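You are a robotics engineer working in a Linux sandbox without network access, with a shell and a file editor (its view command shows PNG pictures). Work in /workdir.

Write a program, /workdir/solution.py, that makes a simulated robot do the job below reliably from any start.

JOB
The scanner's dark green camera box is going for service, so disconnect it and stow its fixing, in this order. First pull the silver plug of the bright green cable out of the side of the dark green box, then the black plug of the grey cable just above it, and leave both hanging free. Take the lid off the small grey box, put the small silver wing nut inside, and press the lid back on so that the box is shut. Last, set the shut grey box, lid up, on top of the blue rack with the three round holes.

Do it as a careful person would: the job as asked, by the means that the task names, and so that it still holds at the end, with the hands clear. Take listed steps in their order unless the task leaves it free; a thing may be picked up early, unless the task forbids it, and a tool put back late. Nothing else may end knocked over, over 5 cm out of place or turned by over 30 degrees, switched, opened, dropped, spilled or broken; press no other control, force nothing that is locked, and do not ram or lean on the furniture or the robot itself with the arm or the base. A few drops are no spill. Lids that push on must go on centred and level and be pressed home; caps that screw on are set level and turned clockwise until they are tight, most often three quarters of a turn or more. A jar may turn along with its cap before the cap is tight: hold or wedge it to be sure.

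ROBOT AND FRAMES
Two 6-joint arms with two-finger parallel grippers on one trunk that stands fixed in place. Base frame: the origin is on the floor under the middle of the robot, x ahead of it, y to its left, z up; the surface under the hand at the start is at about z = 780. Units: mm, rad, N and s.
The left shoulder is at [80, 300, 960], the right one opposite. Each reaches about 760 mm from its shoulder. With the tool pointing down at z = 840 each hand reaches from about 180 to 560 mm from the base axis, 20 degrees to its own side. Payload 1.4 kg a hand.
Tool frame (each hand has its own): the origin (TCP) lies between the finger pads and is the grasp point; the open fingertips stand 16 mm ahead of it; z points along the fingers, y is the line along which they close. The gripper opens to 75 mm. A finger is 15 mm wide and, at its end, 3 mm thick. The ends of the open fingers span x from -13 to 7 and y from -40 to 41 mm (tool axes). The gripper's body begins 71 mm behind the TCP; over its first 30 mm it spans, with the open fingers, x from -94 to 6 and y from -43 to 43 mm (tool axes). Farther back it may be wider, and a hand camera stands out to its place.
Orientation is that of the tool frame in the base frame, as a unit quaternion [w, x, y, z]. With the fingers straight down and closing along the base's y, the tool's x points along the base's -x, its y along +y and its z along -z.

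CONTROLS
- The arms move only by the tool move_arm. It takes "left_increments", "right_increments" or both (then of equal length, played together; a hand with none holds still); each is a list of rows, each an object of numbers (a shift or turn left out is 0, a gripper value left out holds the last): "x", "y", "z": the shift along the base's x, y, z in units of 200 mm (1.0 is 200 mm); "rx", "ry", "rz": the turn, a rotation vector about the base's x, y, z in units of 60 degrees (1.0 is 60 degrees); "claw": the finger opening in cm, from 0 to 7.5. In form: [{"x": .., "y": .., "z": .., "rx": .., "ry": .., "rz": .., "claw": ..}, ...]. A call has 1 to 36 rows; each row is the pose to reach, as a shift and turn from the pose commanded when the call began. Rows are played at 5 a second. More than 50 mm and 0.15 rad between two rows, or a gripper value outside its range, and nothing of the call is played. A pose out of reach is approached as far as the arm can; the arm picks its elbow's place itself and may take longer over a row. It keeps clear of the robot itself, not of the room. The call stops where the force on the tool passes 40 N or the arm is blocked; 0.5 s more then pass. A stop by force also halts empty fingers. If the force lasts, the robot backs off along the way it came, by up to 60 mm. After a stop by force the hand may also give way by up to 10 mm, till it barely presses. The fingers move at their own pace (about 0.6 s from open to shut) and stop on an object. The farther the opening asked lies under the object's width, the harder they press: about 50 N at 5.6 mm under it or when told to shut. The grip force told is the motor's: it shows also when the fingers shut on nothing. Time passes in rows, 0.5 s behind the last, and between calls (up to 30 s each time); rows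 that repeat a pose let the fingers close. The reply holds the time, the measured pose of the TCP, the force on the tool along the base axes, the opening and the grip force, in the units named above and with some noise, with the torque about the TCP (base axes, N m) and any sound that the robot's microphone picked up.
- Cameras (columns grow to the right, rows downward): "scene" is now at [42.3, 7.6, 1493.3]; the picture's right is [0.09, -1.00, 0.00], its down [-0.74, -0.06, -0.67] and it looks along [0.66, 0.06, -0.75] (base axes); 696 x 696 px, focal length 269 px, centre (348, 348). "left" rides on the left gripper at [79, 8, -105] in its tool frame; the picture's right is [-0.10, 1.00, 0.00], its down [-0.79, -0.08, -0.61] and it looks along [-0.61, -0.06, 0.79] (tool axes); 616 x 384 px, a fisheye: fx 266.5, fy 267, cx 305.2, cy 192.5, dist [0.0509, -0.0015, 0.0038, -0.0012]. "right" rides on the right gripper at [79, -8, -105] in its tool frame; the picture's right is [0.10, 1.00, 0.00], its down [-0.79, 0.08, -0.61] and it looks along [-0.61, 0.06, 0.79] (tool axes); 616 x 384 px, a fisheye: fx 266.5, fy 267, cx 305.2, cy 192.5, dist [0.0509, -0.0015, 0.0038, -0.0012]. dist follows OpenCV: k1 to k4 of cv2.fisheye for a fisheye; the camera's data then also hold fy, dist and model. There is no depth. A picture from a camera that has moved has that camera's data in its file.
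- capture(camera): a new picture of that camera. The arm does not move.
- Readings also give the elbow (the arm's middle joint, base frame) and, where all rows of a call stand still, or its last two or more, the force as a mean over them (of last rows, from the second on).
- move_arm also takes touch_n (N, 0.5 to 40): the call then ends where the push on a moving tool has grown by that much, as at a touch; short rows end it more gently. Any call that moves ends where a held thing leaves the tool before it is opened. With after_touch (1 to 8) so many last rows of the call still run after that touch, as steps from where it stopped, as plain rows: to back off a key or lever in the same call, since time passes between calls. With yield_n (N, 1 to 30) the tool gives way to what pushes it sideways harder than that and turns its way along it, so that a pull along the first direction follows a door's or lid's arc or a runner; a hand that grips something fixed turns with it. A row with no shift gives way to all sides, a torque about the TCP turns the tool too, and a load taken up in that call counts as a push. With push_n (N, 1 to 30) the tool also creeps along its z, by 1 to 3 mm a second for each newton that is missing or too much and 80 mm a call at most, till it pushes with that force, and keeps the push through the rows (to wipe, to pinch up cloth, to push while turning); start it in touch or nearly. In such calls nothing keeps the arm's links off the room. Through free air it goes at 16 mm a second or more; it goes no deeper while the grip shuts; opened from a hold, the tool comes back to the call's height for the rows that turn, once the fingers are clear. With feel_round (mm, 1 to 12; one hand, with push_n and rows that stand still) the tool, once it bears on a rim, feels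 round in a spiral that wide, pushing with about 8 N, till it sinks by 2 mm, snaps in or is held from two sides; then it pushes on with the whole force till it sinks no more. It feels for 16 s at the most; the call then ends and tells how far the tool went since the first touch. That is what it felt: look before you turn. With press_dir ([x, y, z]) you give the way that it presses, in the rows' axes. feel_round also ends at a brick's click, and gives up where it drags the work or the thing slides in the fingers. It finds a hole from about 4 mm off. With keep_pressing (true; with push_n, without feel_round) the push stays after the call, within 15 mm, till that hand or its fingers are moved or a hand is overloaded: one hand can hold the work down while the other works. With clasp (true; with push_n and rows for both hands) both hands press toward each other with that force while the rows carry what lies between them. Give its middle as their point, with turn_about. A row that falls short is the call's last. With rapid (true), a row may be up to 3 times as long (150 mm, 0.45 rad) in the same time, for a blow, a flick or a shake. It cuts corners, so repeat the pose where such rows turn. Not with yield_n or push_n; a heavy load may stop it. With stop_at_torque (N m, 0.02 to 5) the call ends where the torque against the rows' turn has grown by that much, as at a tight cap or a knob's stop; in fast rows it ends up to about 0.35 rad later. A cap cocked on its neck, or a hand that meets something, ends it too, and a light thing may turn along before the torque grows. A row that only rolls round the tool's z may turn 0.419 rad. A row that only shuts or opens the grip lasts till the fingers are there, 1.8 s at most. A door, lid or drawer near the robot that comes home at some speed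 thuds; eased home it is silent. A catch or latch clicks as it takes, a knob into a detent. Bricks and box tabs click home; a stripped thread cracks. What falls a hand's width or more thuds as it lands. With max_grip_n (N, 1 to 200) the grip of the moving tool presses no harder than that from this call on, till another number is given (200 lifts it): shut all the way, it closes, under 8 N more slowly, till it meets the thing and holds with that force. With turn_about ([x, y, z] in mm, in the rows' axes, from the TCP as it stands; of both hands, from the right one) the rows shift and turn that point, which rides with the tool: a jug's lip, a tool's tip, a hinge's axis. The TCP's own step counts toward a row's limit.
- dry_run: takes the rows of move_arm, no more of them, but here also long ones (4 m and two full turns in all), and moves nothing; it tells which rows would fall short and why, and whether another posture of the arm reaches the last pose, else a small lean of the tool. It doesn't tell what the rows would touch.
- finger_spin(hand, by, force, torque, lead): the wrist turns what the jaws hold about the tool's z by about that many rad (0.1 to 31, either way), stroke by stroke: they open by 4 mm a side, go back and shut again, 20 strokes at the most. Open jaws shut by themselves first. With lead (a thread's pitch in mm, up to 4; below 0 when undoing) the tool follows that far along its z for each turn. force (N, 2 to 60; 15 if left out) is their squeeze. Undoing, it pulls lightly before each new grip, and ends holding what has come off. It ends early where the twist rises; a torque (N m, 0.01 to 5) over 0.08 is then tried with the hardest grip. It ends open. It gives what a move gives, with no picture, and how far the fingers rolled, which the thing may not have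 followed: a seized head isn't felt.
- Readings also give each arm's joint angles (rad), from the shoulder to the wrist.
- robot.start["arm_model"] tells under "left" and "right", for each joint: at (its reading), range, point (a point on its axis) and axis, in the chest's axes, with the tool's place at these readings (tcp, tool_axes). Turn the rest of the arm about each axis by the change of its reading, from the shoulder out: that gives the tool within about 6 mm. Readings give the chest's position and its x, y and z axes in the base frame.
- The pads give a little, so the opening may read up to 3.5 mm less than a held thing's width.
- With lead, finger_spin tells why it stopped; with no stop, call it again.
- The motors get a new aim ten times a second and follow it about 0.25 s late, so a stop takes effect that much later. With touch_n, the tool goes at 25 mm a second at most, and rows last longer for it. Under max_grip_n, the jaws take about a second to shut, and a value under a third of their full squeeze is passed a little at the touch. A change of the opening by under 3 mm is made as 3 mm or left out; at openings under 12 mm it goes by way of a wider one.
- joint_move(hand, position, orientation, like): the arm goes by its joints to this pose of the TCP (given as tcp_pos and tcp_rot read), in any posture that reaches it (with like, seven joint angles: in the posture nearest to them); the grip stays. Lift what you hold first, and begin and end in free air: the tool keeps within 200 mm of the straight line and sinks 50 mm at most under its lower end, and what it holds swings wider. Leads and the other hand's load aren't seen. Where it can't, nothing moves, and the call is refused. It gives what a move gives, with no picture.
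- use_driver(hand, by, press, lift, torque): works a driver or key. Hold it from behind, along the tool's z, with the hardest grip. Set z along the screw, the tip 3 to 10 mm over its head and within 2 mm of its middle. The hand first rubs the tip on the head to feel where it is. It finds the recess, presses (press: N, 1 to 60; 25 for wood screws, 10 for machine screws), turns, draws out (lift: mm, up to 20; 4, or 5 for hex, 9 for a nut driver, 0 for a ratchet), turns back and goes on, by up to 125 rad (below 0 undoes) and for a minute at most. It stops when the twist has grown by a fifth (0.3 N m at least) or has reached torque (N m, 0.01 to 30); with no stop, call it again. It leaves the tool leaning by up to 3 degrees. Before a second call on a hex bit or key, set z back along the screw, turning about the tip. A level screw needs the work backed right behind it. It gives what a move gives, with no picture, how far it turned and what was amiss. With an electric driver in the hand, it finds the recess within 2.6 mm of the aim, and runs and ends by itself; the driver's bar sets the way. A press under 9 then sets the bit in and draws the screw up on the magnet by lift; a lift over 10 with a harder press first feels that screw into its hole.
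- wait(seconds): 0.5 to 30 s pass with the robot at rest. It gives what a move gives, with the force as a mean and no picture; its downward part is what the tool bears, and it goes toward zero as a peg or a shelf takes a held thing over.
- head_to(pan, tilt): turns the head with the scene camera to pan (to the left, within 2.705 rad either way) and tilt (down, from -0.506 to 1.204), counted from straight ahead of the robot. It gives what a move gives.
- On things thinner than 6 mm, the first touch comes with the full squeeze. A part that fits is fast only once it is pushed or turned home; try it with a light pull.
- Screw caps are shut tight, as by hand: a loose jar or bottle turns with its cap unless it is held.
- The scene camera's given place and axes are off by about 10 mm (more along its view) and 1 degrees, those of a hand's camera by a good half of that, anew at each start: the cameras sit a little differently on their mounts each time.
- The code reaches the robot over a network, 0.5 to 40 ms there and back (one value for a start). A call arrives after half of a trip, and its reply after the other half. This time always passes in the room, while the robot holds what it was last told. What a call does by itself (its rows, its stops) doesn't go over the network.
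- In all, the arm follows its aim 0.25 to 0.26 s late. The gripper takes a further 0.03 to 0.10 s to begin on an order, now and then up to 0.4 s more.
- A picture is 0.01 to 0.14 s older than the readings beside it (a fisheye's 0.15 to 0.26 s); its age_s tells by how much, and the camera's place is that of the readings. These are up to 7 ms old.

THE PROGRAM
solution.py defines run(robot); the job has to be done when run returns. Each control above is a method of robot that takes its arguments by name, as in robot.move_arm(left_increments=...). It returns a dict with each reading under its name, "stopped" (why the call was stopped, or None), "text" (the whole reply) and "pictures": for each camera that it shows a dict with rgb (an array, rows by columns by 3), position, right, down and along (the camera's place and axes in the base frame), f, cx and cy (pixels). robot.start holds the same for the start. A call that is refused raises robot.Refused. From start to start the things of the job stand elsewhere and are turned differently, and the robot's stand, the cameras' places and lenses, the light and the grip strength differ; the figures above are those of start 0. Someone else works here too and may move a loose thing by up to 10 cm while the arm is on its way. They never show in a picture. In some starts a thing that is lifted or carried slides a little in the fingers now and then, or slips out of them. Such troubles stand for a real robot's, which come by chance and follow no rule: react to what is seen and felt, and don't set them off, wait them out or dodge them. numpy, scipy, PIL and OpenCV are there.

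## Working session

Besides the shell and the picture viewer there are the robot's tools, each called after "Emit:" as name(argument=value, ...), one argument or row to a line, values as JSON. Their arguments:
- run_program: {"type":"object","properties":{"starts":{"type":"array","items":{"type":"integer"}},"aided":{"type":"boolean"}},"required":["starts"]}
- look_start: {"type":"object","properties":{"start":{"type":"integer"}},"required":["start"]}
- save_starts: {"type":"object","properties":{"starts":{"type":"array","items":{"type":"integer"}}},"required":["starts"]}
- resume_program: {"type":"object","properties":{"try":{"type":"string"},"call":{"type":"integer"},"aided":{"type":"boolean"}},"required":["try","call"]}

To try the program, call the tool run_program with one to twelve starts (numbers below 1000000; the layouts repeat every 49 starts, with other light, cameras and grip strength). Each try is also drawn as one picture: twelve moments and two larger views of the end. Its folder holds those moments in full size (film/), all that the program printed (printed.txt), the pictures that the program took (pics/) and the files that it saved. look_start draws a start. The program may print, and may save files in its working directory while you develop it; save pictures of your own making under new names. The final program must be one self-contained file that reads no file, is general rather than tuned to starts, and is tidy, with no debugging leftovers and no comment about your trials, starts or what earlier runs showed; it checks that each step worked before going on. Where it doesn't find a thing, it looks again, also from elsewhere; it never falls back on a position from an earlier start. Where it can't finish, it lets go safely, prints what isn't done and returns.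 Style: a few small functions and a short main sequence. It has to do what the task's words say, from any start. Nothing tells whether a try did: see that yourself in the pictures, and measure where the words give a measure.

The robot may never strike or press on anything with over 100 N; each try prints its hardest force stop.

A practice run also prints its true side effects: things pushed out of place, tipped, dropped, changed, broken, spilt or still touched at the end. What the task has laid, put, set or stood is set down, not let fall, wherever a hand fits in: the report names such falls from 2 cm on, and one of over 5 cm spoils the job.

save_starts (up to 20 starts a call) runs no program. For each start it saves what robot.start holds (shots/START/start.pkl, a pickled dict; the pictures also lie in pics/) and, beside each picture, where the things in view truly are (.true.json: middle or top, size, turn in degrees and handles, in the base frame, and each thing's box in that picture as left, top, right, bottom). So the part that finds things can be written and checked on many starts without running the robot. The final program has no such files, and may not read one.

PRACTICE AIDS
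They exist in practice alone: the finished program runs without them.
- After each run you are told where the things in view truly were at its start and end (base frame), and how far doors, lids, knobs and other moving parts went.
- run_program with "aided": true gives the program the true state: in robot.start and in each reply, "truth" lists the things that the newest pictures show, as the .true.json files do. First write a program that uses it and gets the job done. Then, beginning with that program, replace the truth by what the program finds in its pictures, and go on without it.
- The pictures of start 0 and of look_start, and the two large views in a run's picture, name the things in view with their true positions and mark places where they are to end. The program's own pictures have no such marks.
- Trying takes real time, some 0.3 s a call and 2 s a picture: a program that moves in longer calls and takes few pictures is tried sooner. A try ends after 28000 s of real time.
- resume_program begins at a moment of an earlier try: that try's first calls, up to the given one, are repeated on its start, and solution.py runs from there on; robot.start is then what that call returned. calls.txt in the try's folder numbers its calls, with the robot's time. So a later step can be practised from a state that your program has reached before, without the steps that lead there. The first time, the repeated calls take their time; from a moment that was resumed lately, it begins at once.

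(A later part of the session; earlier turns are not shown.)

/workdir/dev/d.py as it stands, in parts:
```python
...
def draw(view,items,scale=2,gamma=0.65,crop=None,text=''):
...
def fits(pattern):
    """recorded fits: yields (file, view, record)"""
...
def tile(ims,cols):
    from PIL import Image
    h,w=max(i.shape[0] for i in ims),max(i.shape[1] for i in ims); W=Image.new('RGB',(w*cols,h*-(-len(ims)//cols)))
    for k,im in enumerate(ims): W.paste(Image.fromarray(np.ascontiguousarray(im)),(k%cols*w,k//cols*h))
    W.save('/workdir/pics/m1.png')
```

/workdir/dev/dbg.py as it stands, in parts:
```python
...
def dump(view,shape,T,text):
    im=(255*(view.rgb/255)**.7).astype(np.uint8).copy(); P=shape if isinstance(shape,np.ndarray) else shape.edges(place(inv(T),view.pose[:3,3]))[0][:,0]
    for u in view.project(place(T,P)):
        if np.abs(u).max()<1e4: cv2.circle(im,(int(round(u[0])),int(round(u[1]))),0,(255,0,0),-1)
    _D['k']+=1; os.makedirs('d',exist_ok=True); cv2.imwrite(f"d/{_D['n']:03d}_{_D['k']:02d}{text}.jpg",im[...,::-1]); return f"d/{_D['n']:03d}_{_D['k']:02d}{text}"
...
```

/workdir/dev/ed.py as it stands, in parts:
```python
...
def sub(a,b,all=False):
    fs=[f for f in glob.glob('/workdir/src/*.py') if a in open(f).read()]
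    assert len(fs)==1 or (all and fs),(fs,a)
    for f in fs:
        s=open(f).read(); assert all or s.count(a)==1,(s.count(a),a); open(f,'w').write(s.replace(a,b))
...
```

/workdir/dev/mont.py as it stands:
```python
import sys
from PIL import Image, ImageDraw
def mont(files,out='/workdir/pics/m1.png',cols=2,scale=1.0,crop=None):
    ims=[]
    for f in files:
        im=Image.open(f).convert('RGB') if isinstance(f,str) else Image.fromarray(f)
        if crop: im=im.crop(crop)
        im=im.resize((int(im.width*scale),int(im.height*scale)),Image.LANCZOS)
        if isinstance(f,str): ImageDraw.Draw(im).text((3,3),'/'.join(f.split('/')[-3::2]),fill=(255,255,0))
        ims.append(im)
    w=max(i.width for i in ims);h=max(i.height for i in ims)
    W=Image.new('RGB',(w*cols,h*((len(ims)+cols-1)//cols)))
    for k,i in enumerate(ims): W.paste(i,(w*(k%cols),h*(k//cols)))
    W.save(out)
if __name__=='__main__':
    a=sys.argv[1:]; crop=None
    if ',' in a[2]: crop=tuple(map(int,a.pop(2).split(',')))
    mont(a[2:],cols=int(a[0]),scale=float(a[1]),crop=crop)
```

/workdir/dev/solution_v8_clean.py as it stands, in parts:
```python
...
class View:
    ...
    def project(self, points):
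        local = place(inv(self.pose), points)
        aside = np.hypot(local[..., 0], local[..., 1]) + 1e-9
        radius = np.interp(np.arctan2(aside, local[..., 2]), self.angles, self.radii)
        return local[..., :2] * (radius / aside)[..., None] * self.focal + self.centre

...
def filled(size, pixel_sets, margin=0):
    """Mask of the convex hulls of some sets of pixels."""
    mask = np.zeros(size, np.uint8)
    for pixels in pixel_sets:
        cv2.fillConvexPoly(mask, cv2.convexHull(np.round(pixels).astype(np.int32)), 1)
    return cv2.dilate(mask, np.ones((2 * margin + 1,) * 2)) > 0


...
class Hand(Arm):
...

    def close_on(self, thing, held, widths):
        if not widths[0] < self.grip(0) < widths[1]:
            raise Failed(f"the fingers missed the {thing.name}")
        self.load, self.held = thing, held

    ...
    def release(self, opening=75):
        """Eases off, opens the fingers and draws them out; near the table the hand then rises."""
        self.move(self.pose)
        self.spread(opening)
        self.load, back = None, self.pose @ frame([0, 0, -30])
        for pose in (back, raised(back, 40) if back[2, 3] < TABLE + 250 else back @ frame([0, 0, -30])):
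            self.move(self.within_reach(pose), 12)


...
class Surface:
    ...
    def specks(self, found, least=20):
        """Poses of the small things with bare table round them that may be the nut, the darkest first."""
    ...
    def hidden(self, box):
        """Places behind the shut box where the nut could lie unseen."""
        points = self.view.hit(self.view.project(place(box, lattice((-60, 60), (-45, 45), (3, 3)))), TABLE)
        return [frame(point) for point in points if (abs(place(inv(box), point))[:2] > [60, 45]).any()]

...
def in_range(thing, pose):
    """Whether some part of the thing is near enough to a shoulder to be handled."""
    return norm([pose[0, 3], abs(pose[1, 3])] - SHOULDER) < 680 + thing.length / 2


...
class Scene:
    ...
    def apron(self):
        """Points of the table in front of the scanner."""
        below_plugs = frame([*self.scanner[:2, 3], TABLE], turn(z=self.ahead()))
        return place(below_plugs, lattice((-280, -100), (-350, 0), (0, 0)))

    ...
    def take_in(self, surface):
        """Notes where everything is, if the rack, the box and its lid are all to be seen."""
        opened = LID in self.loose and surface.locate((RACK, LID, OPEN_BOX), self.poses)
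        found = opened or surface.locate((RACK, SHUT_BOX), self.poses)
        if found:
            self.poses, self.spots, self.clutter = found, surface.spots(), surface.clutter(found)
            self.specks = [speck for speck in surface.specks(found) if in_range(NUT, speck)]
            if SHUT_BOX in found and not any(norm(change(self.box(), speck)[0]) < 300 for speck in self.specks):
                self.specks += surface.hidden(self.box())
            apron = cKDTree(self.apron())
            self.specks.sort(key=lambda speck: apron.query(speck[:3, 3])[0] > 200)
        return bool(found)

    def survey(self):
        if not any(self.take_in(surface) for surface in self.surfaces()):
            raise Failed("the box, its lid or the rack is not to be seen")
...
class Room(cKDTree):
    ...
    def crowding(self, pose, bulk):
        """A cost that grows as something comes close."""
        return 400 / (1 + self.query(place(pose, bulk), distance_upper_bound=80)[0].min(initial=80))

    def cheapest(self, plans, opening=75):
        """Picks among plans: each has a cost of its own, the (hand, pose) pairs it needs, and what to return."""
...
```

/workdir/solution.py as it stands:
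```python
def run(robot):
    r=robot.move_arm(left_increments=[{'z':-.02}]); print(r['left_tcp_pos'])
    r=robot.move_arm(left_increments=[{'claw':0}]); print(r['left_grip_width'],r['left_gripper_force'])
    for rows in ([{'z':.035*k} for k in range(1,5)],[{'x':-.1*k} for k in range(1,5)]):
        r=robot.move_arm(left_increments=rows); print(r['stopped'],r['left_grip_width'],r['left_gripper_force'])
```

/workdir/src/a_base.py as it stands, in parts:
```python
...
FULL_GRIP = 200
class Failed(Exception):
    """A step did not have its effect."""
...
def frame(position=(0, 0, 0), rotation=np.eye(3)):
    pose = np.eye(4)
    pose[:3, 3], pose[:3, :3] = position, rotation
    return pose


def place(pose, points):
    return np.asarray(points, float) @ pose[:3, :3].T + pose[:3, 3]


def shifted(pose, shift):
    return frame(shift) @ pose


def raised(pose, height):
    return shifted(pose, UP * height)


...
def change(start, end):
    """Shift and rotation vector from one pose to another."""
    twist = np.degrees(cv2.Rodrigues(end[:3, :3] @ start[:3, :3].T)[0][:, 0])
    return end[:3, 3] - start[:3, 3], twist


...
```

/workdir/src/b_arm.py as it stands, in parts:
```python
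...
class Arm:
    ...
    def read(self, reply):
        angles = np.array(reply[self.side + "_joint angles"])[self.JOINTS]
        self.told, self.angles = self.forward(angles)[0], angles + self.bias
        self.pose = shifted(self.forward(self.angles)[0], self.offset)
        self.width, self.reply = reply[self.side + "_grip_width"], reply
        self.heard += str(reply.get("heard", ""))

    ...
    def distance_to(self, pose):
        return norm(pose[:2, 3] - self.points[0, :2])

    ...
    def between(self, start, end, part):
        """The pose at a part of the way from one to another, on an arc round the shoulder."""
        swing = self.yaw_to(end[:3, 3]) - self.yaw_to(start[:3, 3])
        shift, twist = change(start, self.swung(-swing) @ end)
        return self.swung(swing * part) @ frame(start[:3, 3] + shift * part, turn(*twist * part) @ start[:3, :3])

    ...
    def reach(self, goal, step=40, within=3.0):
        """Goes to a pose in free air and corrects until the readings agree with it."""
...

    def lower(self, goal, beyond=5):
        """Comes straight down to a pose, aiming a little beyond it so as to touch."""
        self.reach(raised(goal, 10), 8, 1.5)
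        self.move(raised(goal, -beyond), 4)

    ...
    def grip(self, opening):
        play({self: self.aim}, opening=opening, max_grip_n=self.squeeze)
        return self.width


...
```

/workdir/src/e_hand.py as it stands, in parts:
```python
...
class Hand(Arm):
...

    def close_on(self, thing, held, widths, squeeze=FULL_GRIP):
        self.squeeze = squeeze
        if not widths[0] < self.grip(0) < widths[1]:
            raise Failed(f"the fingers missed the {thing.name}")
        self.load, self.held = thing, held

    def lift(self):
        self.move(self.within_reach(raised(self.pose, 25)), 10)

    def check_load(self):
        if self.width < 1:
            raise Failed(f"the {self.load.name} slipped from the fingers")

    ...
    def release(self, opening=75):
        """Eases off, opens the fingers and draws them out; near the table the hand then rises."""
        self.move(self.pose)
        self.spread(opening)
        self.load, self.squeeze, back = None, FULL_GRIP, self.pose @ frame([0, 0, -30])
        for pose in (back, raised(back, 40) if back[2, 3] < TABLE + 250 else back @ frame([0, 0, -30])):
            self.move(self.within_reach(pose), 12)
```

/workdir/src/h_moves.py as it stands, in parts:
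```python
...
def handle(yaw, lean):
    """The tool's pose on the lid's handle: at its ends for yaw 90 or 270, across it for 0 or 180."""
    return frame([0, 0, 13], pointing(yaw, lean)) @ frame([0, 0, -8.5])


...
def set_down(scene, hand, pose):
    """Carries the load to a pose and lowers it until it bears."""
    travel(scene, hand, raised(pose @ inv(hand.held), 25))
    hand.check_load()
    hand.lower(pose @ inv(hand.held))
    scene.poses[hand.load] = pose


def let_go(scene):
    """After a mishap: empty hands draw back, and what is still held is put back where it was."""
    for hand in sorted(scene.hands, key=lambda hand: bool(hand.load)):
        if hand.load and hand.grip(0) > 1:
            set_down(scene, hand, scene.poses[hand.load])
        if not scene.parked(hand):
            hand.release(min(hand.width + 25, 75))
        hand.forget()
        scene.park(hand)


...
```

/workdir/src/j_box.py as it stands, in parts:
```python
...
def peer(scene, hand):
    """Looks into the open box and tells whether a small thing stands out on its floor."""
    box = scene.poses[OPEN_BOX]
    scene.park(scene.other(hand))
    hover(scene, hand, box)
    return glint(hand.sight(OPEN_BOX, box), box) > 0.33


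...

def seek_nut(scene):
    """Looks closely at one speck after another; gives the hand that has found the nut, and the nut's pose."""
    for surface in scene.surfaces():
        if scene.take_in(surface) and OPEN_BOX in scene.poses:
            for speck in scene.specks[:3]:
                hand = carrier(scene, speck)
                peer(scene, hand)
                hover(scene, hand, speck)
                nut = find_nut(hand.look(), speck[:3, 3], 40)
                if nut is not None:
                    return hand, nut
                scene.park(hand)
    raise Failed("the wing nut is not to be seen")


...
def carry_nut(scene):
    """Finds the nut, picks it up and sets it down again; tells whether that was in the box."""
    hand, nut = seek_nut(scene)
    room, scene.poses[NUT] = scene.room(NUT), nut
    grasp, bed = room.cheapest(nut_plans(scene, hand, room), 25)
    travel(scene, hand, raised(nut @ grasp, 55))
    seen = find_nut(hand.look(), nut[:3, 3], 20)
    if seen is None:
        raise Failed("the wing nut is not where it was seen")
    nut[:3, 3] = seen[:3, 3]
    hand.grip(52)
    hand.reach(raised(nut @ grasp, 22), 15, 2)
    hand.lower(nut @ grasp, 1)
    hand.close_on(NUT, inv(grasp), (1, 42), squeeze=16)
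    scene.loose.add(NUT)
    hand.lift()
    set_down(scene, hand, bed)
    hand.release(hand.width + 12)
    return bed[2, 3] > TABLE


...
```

View /workdir/pics/m1.png

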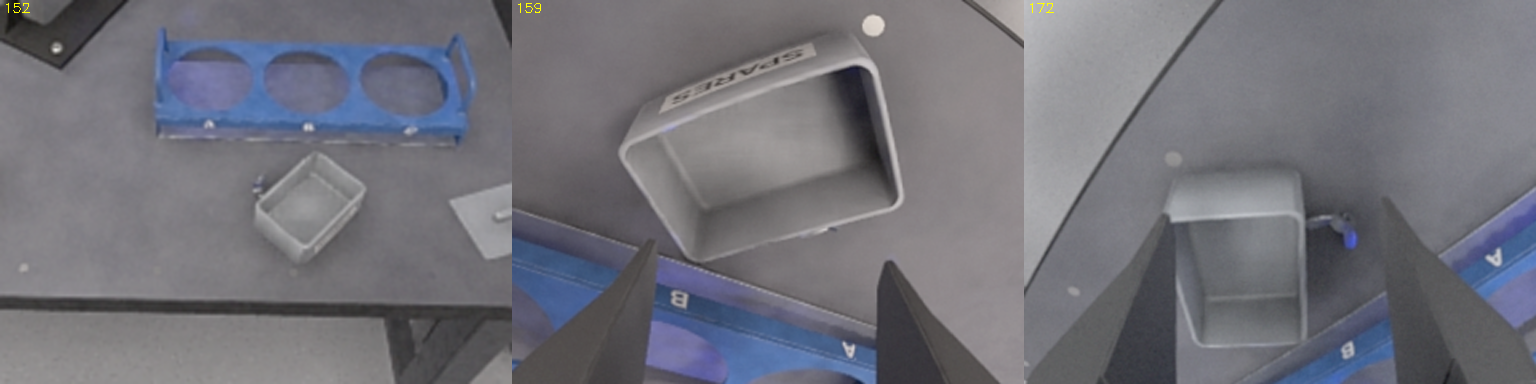

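Emit:
resume_program(
  try="071_start612345",
  call=125,
)

```text
start 612345: the program ran to its end; ended at 187 s after 4 calls; force stops 0; side effects: wing nut is still touched; picture: runs/078_start612345/film.png
truly, at the start (base frame, mm): data plug middle [600.0, 226.0, 1226.0], turned -120.0 degrees; trigger plug middle [609.0, 231.0, 1268.0], turned -120.0 degrees; parts box middle [410.0, -10.0, 802.0], turned -90.0 degrees; wing nut middle [538.0, 142.0, 790.0], turned -28.0 degrees; blue component rack middle [633.0, -108.0, 830.0], turned 86.0 degrees; parts box lid middle [410.0, 440.0, 835.0], turned -90.0 degrees; parts box middle [410.0, 440.0, 802.0], turned -90.0 degrees; parts box lid middle [410.0, -10.0, 835.0], turned -90.0 degrees; black scanner lead middle [712.0, 447.0, 937.0]; spray can button middle [605.0, 615.0, 927.0], slid to -0.0 (shut 0.0, open 4.0); matting spray can middle [605.0, 615.0, 848.0], turned -90.0 degrees; black link cable middle [657.0, 389.0, 1161.0]; green data cable middle [604.0, 291.0, 1241.0]; camera box data socket middle [629.0, 209.0, 1226.0], slid to -0.0 (shut 0.0, open 0.0); grey trigger cable middle [604.0, 282.0, 1270.0]
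truly, at the end (base frame, mm): data plug middle [602.0, 245.0, 1178.0], turned -129.0 degrees; trigger plug middle [606.0, 250.0, 1234.0], turned -124.0 degrees; parts box middle [419.0, -237.0, 802.0], turned -57.0 degrees; wing nut middle [457.0, 145.0, 808.0], turned -29.0 degrees; blue component rack middle [633.0, -108.0, 830.0], turned 86.0 degrees; parts box lid middle [369.0, -28.0, 790.0], turned -46.0 degrees; parts box lid middle [410.0, 440.0, 835.0], turned -90.0 degrees; parts box middle [410.0, 440.0, 802.0], turned -90.0 degrees; black scanner lead middle [712.0, 447.0, 937.0]
truly, parts that move: spray can button slides from 0 (shut) to 4 (open) mm: -0 at the start, -0 to -0 on the way, -0 at the end; camera box data socket slides from 0 (shut) to 0 (open) mm: -0 at the start, -0 to -0 on the way, 0 at the end
[532.4, 146.3, 798.6]
11.5 49.9
None 11.5 50.4
None 11.5 49.9
```

```bash
cd /workdir; cp dev/src_v8/a_base.py dev/src_v8/b_arm.py src/; python - <<'EOF'
import sys; sys.path.insert(0,'dev')
from ed import *
sub('''    def close_on(self, thing, held, widths, squeeze=FULL_GRIP):
        self.squeeze = squeeze
''','''    def close_on(self, thing, held, widths):
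''')
sub('self.load, self.squeeze, back = None, FULL_GRIP, self.pose','self.load, back = None, self.pose')
sub(', squeeze=16)',')')
sub('hand.lower(nut @ grasp, 1)','hand.lower(nut @ grasp)')
sub('def lower(self, goal, beyond=5):','def lower(self, goal):')
sub('raised(goal, -beyond)','raised(goal, -5)')
between('            self.specks = [speck for speck in surface.specks(found)','        return bool(found)','''            apron = cKDTree(self.apron())
            self.specks = [speck for speck in surface.specks(found)
                           if in_range(NUT, speck) and apron.query(speck[:3, 3])[0] < 230]
            if SHUT_BOX in found and not any(norm(change(self.box(), speck)[0]) < 300 for speck in self.specks):
                self.specks += surface.hidden(self.box())
''')
sub('''def seek_nut(scene):''','''def shifting_plans(scene):
    box, room = scene.box(), scene.room()
    for point in scene.spots:
        spot = frame([*point[:2], RIM], box[:3, :3])
        cost = 3 * room.crowding(spot, OPEN_BOX.bulk) + max(hand.distance_to(spot) for hand in scene.hands) / 20
        for hand, yaw, lean in itertools.product(scene.hands, (90, 270), (20, 35)):
            grasp = shifted(handle(yaw, lean), [54, 0, -22])
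            yield cost, [(hand, box @ grasp), (hand, spot @ grasp)], (hand, grasp, spot)


def shift_box(scene):
    """Takes the open box by an end wall and stands it elsewhere, so that what lay next to it comes into view."""
    hand, grasp, spot = scene.room(OPEN_BOX).cheapest(shifting_plans(scene))
    peer(scene, hand)
    hand.reach(raised(scene.box() @ grasp, 35), 20)
    hand.reach(scene.box() @ grasp, 10)
    hand.close_on(OPEN_BOX, inv(grasp), (0.5, 8))
    hand.lift()
    set_down(scene, hand, spot)
    hand.release()


def seek_nut(scene):''')
sub('''    raise Failed("the wing nut is not to be seen")''','''    if OPEN_BOX in scene.poses:
        shift_box(scene)
    raise Failed("the wing nut is not to be seen")''')
sub('if self.width < 1:','if self.width < 0.5:')
sub('hand.load and hand.grip(0) > 1:','hand.load and hand.grip(0) > 0.5:')
EOF
ls runs/077_start43/state*; cat runs/06*/moves.txt runs/07*/moves.txt | grep -o ' w [01]\.[0-9]' | sort | uniq -c | tr '\n' ' '; dev/b.sh "('077_start43',149)"
```

```text
runs/077_start43/state_0.pkl
runs/077_start43/state_107.pkl
runs/077_start43/state_149.pkl
runs/077_start43/state_196.pkl
runs/077_start43/state_22.pkl
runs/077_start43/state_269.pkl
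runs/077_start43/state_352.pkl
runs/077_start43/state_41.pkl
   1105  w 0.0      19  w 1.7      12  w 1.8 
```

```bash
cd /workdir; tail -1 solution.py; grep -c "def shift_box" solution.py
```

```text
RESUME=('077_start43',149)
1
```

Emit:
resume_program(
  try="077_start43",
  call=149,
  aided=true,
)

```text
start 43: the program ran to its end; ended at 870 s after 361 calls; force stops 0; side effects: none; picture: runs/079_start43/film.png
truly, at the start (base frame, mm): data plug middle [650.0, 226.0, 1226.0], turned -120.0 degrees; trigger plug middle [659.0, 231.0, 1268.0], turned -120.0 degrees; parts box middle [460.0, -109.0, 802.0], turned -90.0 degrees; wing nut middle [490.0, 31.0, 790.0], turned 167.0 degrees; blue component rack middle [606.0, -132.0, 830.0], turned -92.0 degrees; parts box lid middle [460.0, 341.0, 835.0], turned -90.0 degrees; parts box middle [460.0, 341.0, 802.0], turned -90.0 degrees; parts box lid middle [460.0, -109.0, 835.0], turned -90.0 degrees; black scanner lead middle [762.0, 447.0, 937.0]; spray can button middle [655.0, 615.0, 927.0], slid to -0.0 (shut 0.0, open 4.0); matting spray can middle [655.0, 615.0, 848.0], turned -90.0 degrees; black link cable middle [707.0, 389.0, 1161.0]; green data cable middle [654.0, 291.0, 1241.0]
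truly, at the end (base frame, mm): data plug middle [652.0, 246.0, 1177.0], turned -129.0 degrees; trigger plug middle [657.0, 252.0, 1230.0], turned -125.0 degrees; parts box middle [601.0, -189.0, 848.0], turned -63.0 degrees; wing nut middle [614.0, -191.0, 835.0], turned 166.0 degrees; blue component rack middle [606.0, -132.0, 830.0], turned -92.0 degrees; gauge block middle [420.0, 770.0, 794.0], turned -85.0 degrees; gauge block middle [420.0, 835.0, 791.0], turned -89.0 degrees; gauge block tray middle [420.0, 835.0, 784.0], turned -90.0 degrees
truly, parts that move: spray can button slides from 0 (shut) to 4 (open) mm: -0 at the start, -0 to -0 on the way, -0 at the end; camera box data socket slides from 0 (shut) to 0 (open) mm: -0 at the start, -0 to -0 on the way, 0 at the end; camera box trigger socket slides from 0 (shut) to 0 (open) mm: 0 at the start, 0 to 0 on the way, 0 at the end
Could not put the wing nut in the box: the wing nut is not to be seen
Could not put the wing nut in the box: the wing nut is not in the box
Could not put the wing nut in the box: the wing nut is not to be seen
```

```bash
cd /workdir; sed -n '1,/STEP press/p' runs/079_start43/log.txt | grep -E "close_on|FAILED|TRUE|set_down|glint|find_nut" | sed -E 's/ +/ /g; s/.stow_nut., .<genexpr>., //' | cut -c1-150 | head -30
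```

```text
[152 228s] TRUE box [435, -121, 802] -45.0 0 | nut [467, -71, 786] -169.0 90 | rack [606, -132, 830] -92.0 0 | lid [460, 341, 835] -90.0 0
[159 254s] TRUE lid [437, -355, 790] -73.0 0
[159 254s] glint [ 445.1 -133.9 825. ] [ 0. 0. 135.8] -> 0.09 
[171 287s] TRUE box [460, 341, 802] -90.0 0
[186 350s] glint [ 439.3 -133.6 825. ] [ 0. 0. 136.1] -> 0.10 
[189 354s] close_on right open box [ -5.2 -54. 1.1] [-145. 0. 90.] (0.50, 8) -> | now [396. -99.6 822.2] [ 179.9 35. -133.8] w 2.2 
[199 367s] set_down right [425. 100. 825.] [ 0. 0. 136.1] -> | now [382.9 137.4 827. ] [ 179.6 36.1 -134. ] w 2.2 
[203 372s] FAILED Failed('the wing nut is not to be seen') ['carry_nut', 'seek_nut']
[212 384s] TRUE box [426, 115, 802] -44.0 0
[219 409s] glint [432.2 104.8 825. ] [ 0. 0. 137.] -> 0.12 
[231 441s] glint [432.3 104.8 825. ] [ 0. 0. 137.2] -> 0.14 
[236 444s] find_nut 40 -> 
[245 460s] glint [432.3 104.8 825. ] [ 0. 0. 137.2] -> 0.04 
[252 466s] find_nut 40 -> [471.3 -86. 780. ] [ 0. 0. 40.] 
[257 470s] find_nut 20 -> [469.1 -89.8 780. ] [ 0. 0. 39.4] 
[264 477s] close_on right wing nut [ 3. 0. 18.3] [180. -25. 180.] (1, 42) -> | now [464.8 -91.1 796.5] [ 179.7 25.3 -139.8] w 6.7 
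[270 486s] set_down right [432.3 104.8 782. ] [ 0. 0. 47.2] -> | now [431.6 105. 803.7] [ 180. 26.1 -132.9] w 6.7 
[280 500s] TRUE box [424, 121, 802] -44.0 0 | nut [436, 124, 789] -177.0 114
[287 524s] glint [430.8 110.6 825. ] [ 0. 0. 136.8] -> 0.22 
[287 524s] FAILED Failed('the wing nut is not in the box') ['stow_nut']
[304 556s] glint [430.9 110.6 825. ] [ 0. 0. 136.7] -> 0.26 
[334 637s] glint [430.4 112.2 825. ] [ 0. 0. 137.] -> 0.43 
[338 642s] close_on right open box [ -5.2 -54. 1.1] [-145. 0. 90.] (0.50, 8) -> | now [387.5 146.3 823.6] [-180. 35.1 -133. ] w 2.2 
[346 652s] set_down right [450. -75. 825.] [ 0. 0. 137.] -> | now [409.4 -40.9 821.2] [-179.7 35.7 -132.9] w 2.2 
[350 656s] FAILED Failed('the wing nut is not to be seen') ['carry_nut', 'seek_nut']
[359 668s] TRUE box [447, -63, 802] -43.0 0 | nut [458, -60, 789] -176.0 114
[366 681s] glint [457. -75.1 825. ] [ 0. 0. 138.1] -> 0.44 
```

```bash
cd /workdir; cat > dev/t5.py <<'EOF'
exec(open('/workdir/dev/d.py').read())
import re
np.set_printoptions(precision=2,suppress=True,linewidth=200)
D=[]
for lg in sorted(glob.glob('/workdir/runs/0[67]*/log.txt')+glob.glob('/workdir/runs/05[4-9]*/log.txt')):
    run=lg.split('/')[3]
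    for l in open(lg):
        if '  glint' in l:
            n=int(l[1:].split()[0]); g=float(l.split('->')[1].split()[0])
            F=[x for x in fits(f'{run}/d/{n:03d}_*openbox')]
            if not F: continue
            f,v,r=max(F,key=lambda x:x[2]['q']); box=r['T']
            rgb=cv2.GaussianBlur(v.rgb,(0,0),1)+10; tone=np.log(rgb.mean(2)); L=np.log(rgb)
            mouth,floor=(filled(tone.shape,[v.project(place(box,ring))]) for ring in (rim(-8),rim(-7)-40*UP)); m=mouth&floor&np.isfinite(v.channels['tone'])
            th=lambda x,k=9:cv2.morphologyEx(x,cv2.MORPH_TOPHAT,np.ones((k,k)))[m].max(initial=0); bh=lambda x,k=9:cv2.morphologyEx(x,cv2.MORPH_BLACKHAT,np.ones((k,k)))[m].max(initial=0)
            D.append((f,g,[th(tone),bh(tone),th(L),bh(L),th(L)+bh(L)],draw(v,[(rim(-8),box)],1,crop=(200,150),text=f[:22]) ))
pickle.dump(D,open('/workdir/dev/glints.pkl','wb'))
X=np.array([d[2] for d in D]); print(len(D))
for name,s in(('low',X[:,0]<.17),('high',X[:,0]>.45)): print(name,s.sum(),'\n',np.percentile(X[s],[0,5,50,95,100],axis=0))
M=sorted([d for d in D if .17<=d[2][0]<=.45 or (d[2][0]<.17 and d[2][4]>.45)],key=lambda d:d[2][0])
for d in M[:24]: print(d[0],np.array(d[2]))
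tile([d[3] for d in M[:24]],6)
EOF
python dev/t5.py
```

```text
283
low 142 
 [[0.03 0.07 0.04 0.08 0.18]
 [0.06 0.1  0.06 0.1  0.23]
 [0.11 0.2  0.12 0.23 0.33]
 [0.16 0.43 0.17 0.47 0.64]
 [0.17 0.5  0.19 0.55 0.71]]
high 100 
 [[0.45 0.32 0.46 0.32 0.86]
 [0.5  0.38 0.54 0.39 1.01]
 [0.64 0.55 0.67 0.59 1.26]
 [0.8  0.9  0.81 0.97 1.71]
 [0.86 1.33 0.89 1.36 2.14]]
063_start65/d/118_31openbox [0.07 0.38 0.09 0.4  0.48]
063_start70/d/113_36openbox [0.08 0.37 0.08 0.38 0.46]
062_start62/d/113_45openbox [0.08 0.42 0.1  0.49 0.59]
077_start43/d/119_30openbox [0.08 0.38 0.08 0.41 0.49]
077_start43/d/159_46openbox [0.08 0.46 0.09 0.47 0.56]
056_start32/d/155_43openbox [0.09 0.35 0.09 0.36 0.46]
063_start74/d/127_20openbox [0.09 0.35 0.09 0.4  0.49]
063_start79/d/114_29openbox [0.09 0.38 0.12 0.42 0.55]
054_start21/d/114_30openbox [0.09 0.43 0.09 0.44 0.53]
066_start119/d/111_23openbox [0.09 0.38 0.09 0.39 0.49]
065_start79/d/112_23openbox [0.09 0.39 0.1  0.46 0.56]
064_start79/d/114_12openbox [0.1  0.4  0.13 0.43 0.56]
056_start34/d/147_26openbox [0.1  0.39 0.1  0.43 0.53]
054_start25/d/106_27openbox [0.1  0.35 0.12 0.38 0.5 ]
062_start62/d/127_47openbox [0.11 0.41 0.14 0.51 0.64]
077_start43/d/206_101openbox [0.11 0.37 0.11 0.38 0.49]
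066_start111/d/117_37openbox [0.11 0.4  0.11 0.43 0.54]
054_start17/d/119_21openbox [0.11 0.43 0.12 0.46 0.57]
065_start99/d/150_26openbox [0.11 0.39 0.13 0.41 0.54]
062_start69/d/120_26openbox [0.11 0.37 0.15 0.41 0.56]
066_start117/d/112_20openbox [0.11 0.41 0.12 0.43 0.55]
067_start123/d/113_26openbox [0.11 0.36 0.12 0.36 0.48]
054_start20/d/111_32openbox [0.12 0.48 0.12 0.54 0.66]
056_start13/d/147_23openbox [0.12 0.45 0.13 0.51 0.64]
```

View /workdir/pics/m1.png

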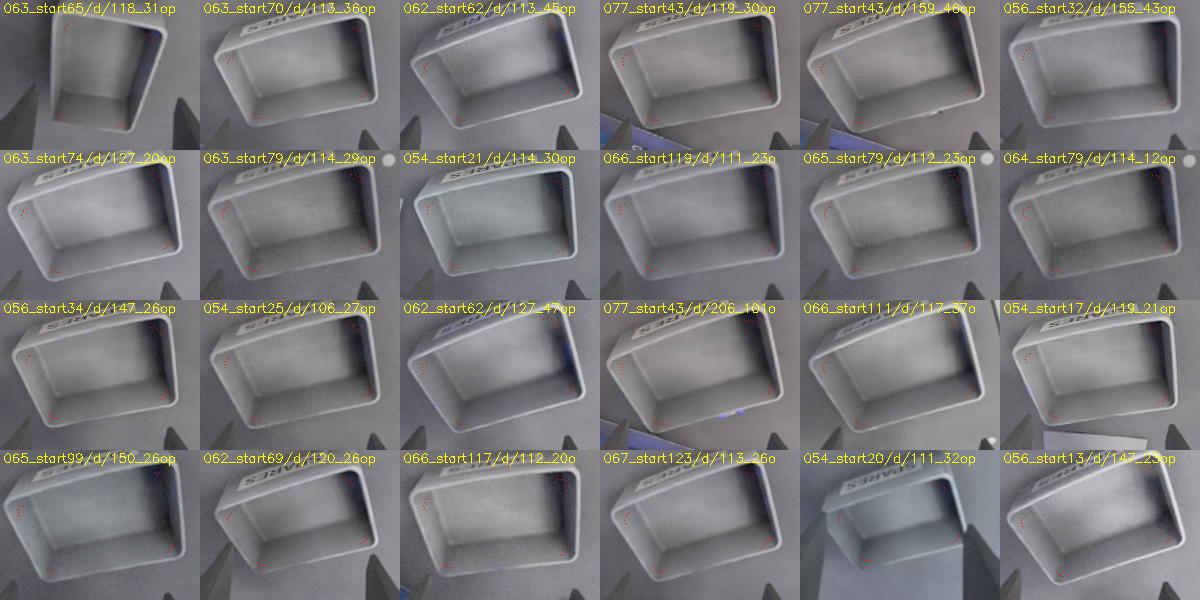

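```bash
cd /workdir && ls && ls src dev && wc -l src/*.py && cat dev/b.sh
```

```text
__pycache__
dev
pics
runs
shots
solution.py
src
start0
dev:
__pycache__
b.sh
c1.pkl
c1.py
c2.py
c3.py
d.py
dbg.py
e1.py
e10.py
e11.py
e12.py
e13.py
e14.py
e15.py
e16.py
e17.py
e18.py
e19.py
e2.py
e20.py
e21.py
e22.py
e23.py
e24.py
e25.py
e26.py
e27.py
e3.py
e4.py
e5.py
e6.py
e7.py
e8.py
e9.py
ed.py
fing.py
fingers.npy
g1.py
g2.py
g3.py
g4.py
glints.pkl
h15.py
heads.pkl
heads.py
hn.py
id.py
kin.py
l.sh
lc.pkl
lc.py
lc2.pkl
lc2.py
lc3.py
lc4.py
lc5.py
lc6.py
lc7.py
lc8.py
lib0.py
mg.py
mont.py
n1.py
pb.py
plan.py
plugview.py
pp.py
pv.py
r.sh
r1.py
retry.png
s1.py
s10.py
s11.py
s12.py
s13.py
s2.py
s3.py
s4.py
s5.py
s6.py
s7.py
s8.py
s9.py
sc
solution_v8_clean.py
sp.py
src_v1
src_v2
src_v3
src_v4
src_v5
src_v6
src_v7
src_v8
t1.py
t2.py
t3.py
t4.py
t5.py
t6.py
tab.py
va.png
verify.png
verify.py
verify_a.png
verify_b.png
vis.py
x.py
x26.sh

src:
a_base.py
b_arm.py
c_vision.py
d_shapes.py
e_hand.py
f_table.py
g_scene.py
h_moves.py
i_plugs.py
j_box.py
k_run.py
   84 src/a_base.py
  191 src/b_arm.py
  189 src/c_vision.py
   85 src/d_shapes.py
   89 src/e_hand.py
  168 src/f_table.py
   99 src/g_scene.py
   82 src/h_moves.py
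   53 src/i_plugs.py
  303 src/j_box.py
   39 src/k_run.py
 1382 total
#!/bin/bash
cd /workdir; cat src/*.py dev/dbg.py > solution.py; echo "RESUME=${1:-None}" >> solution.py; python3 -c "exec(open('solution.py').read())"
```

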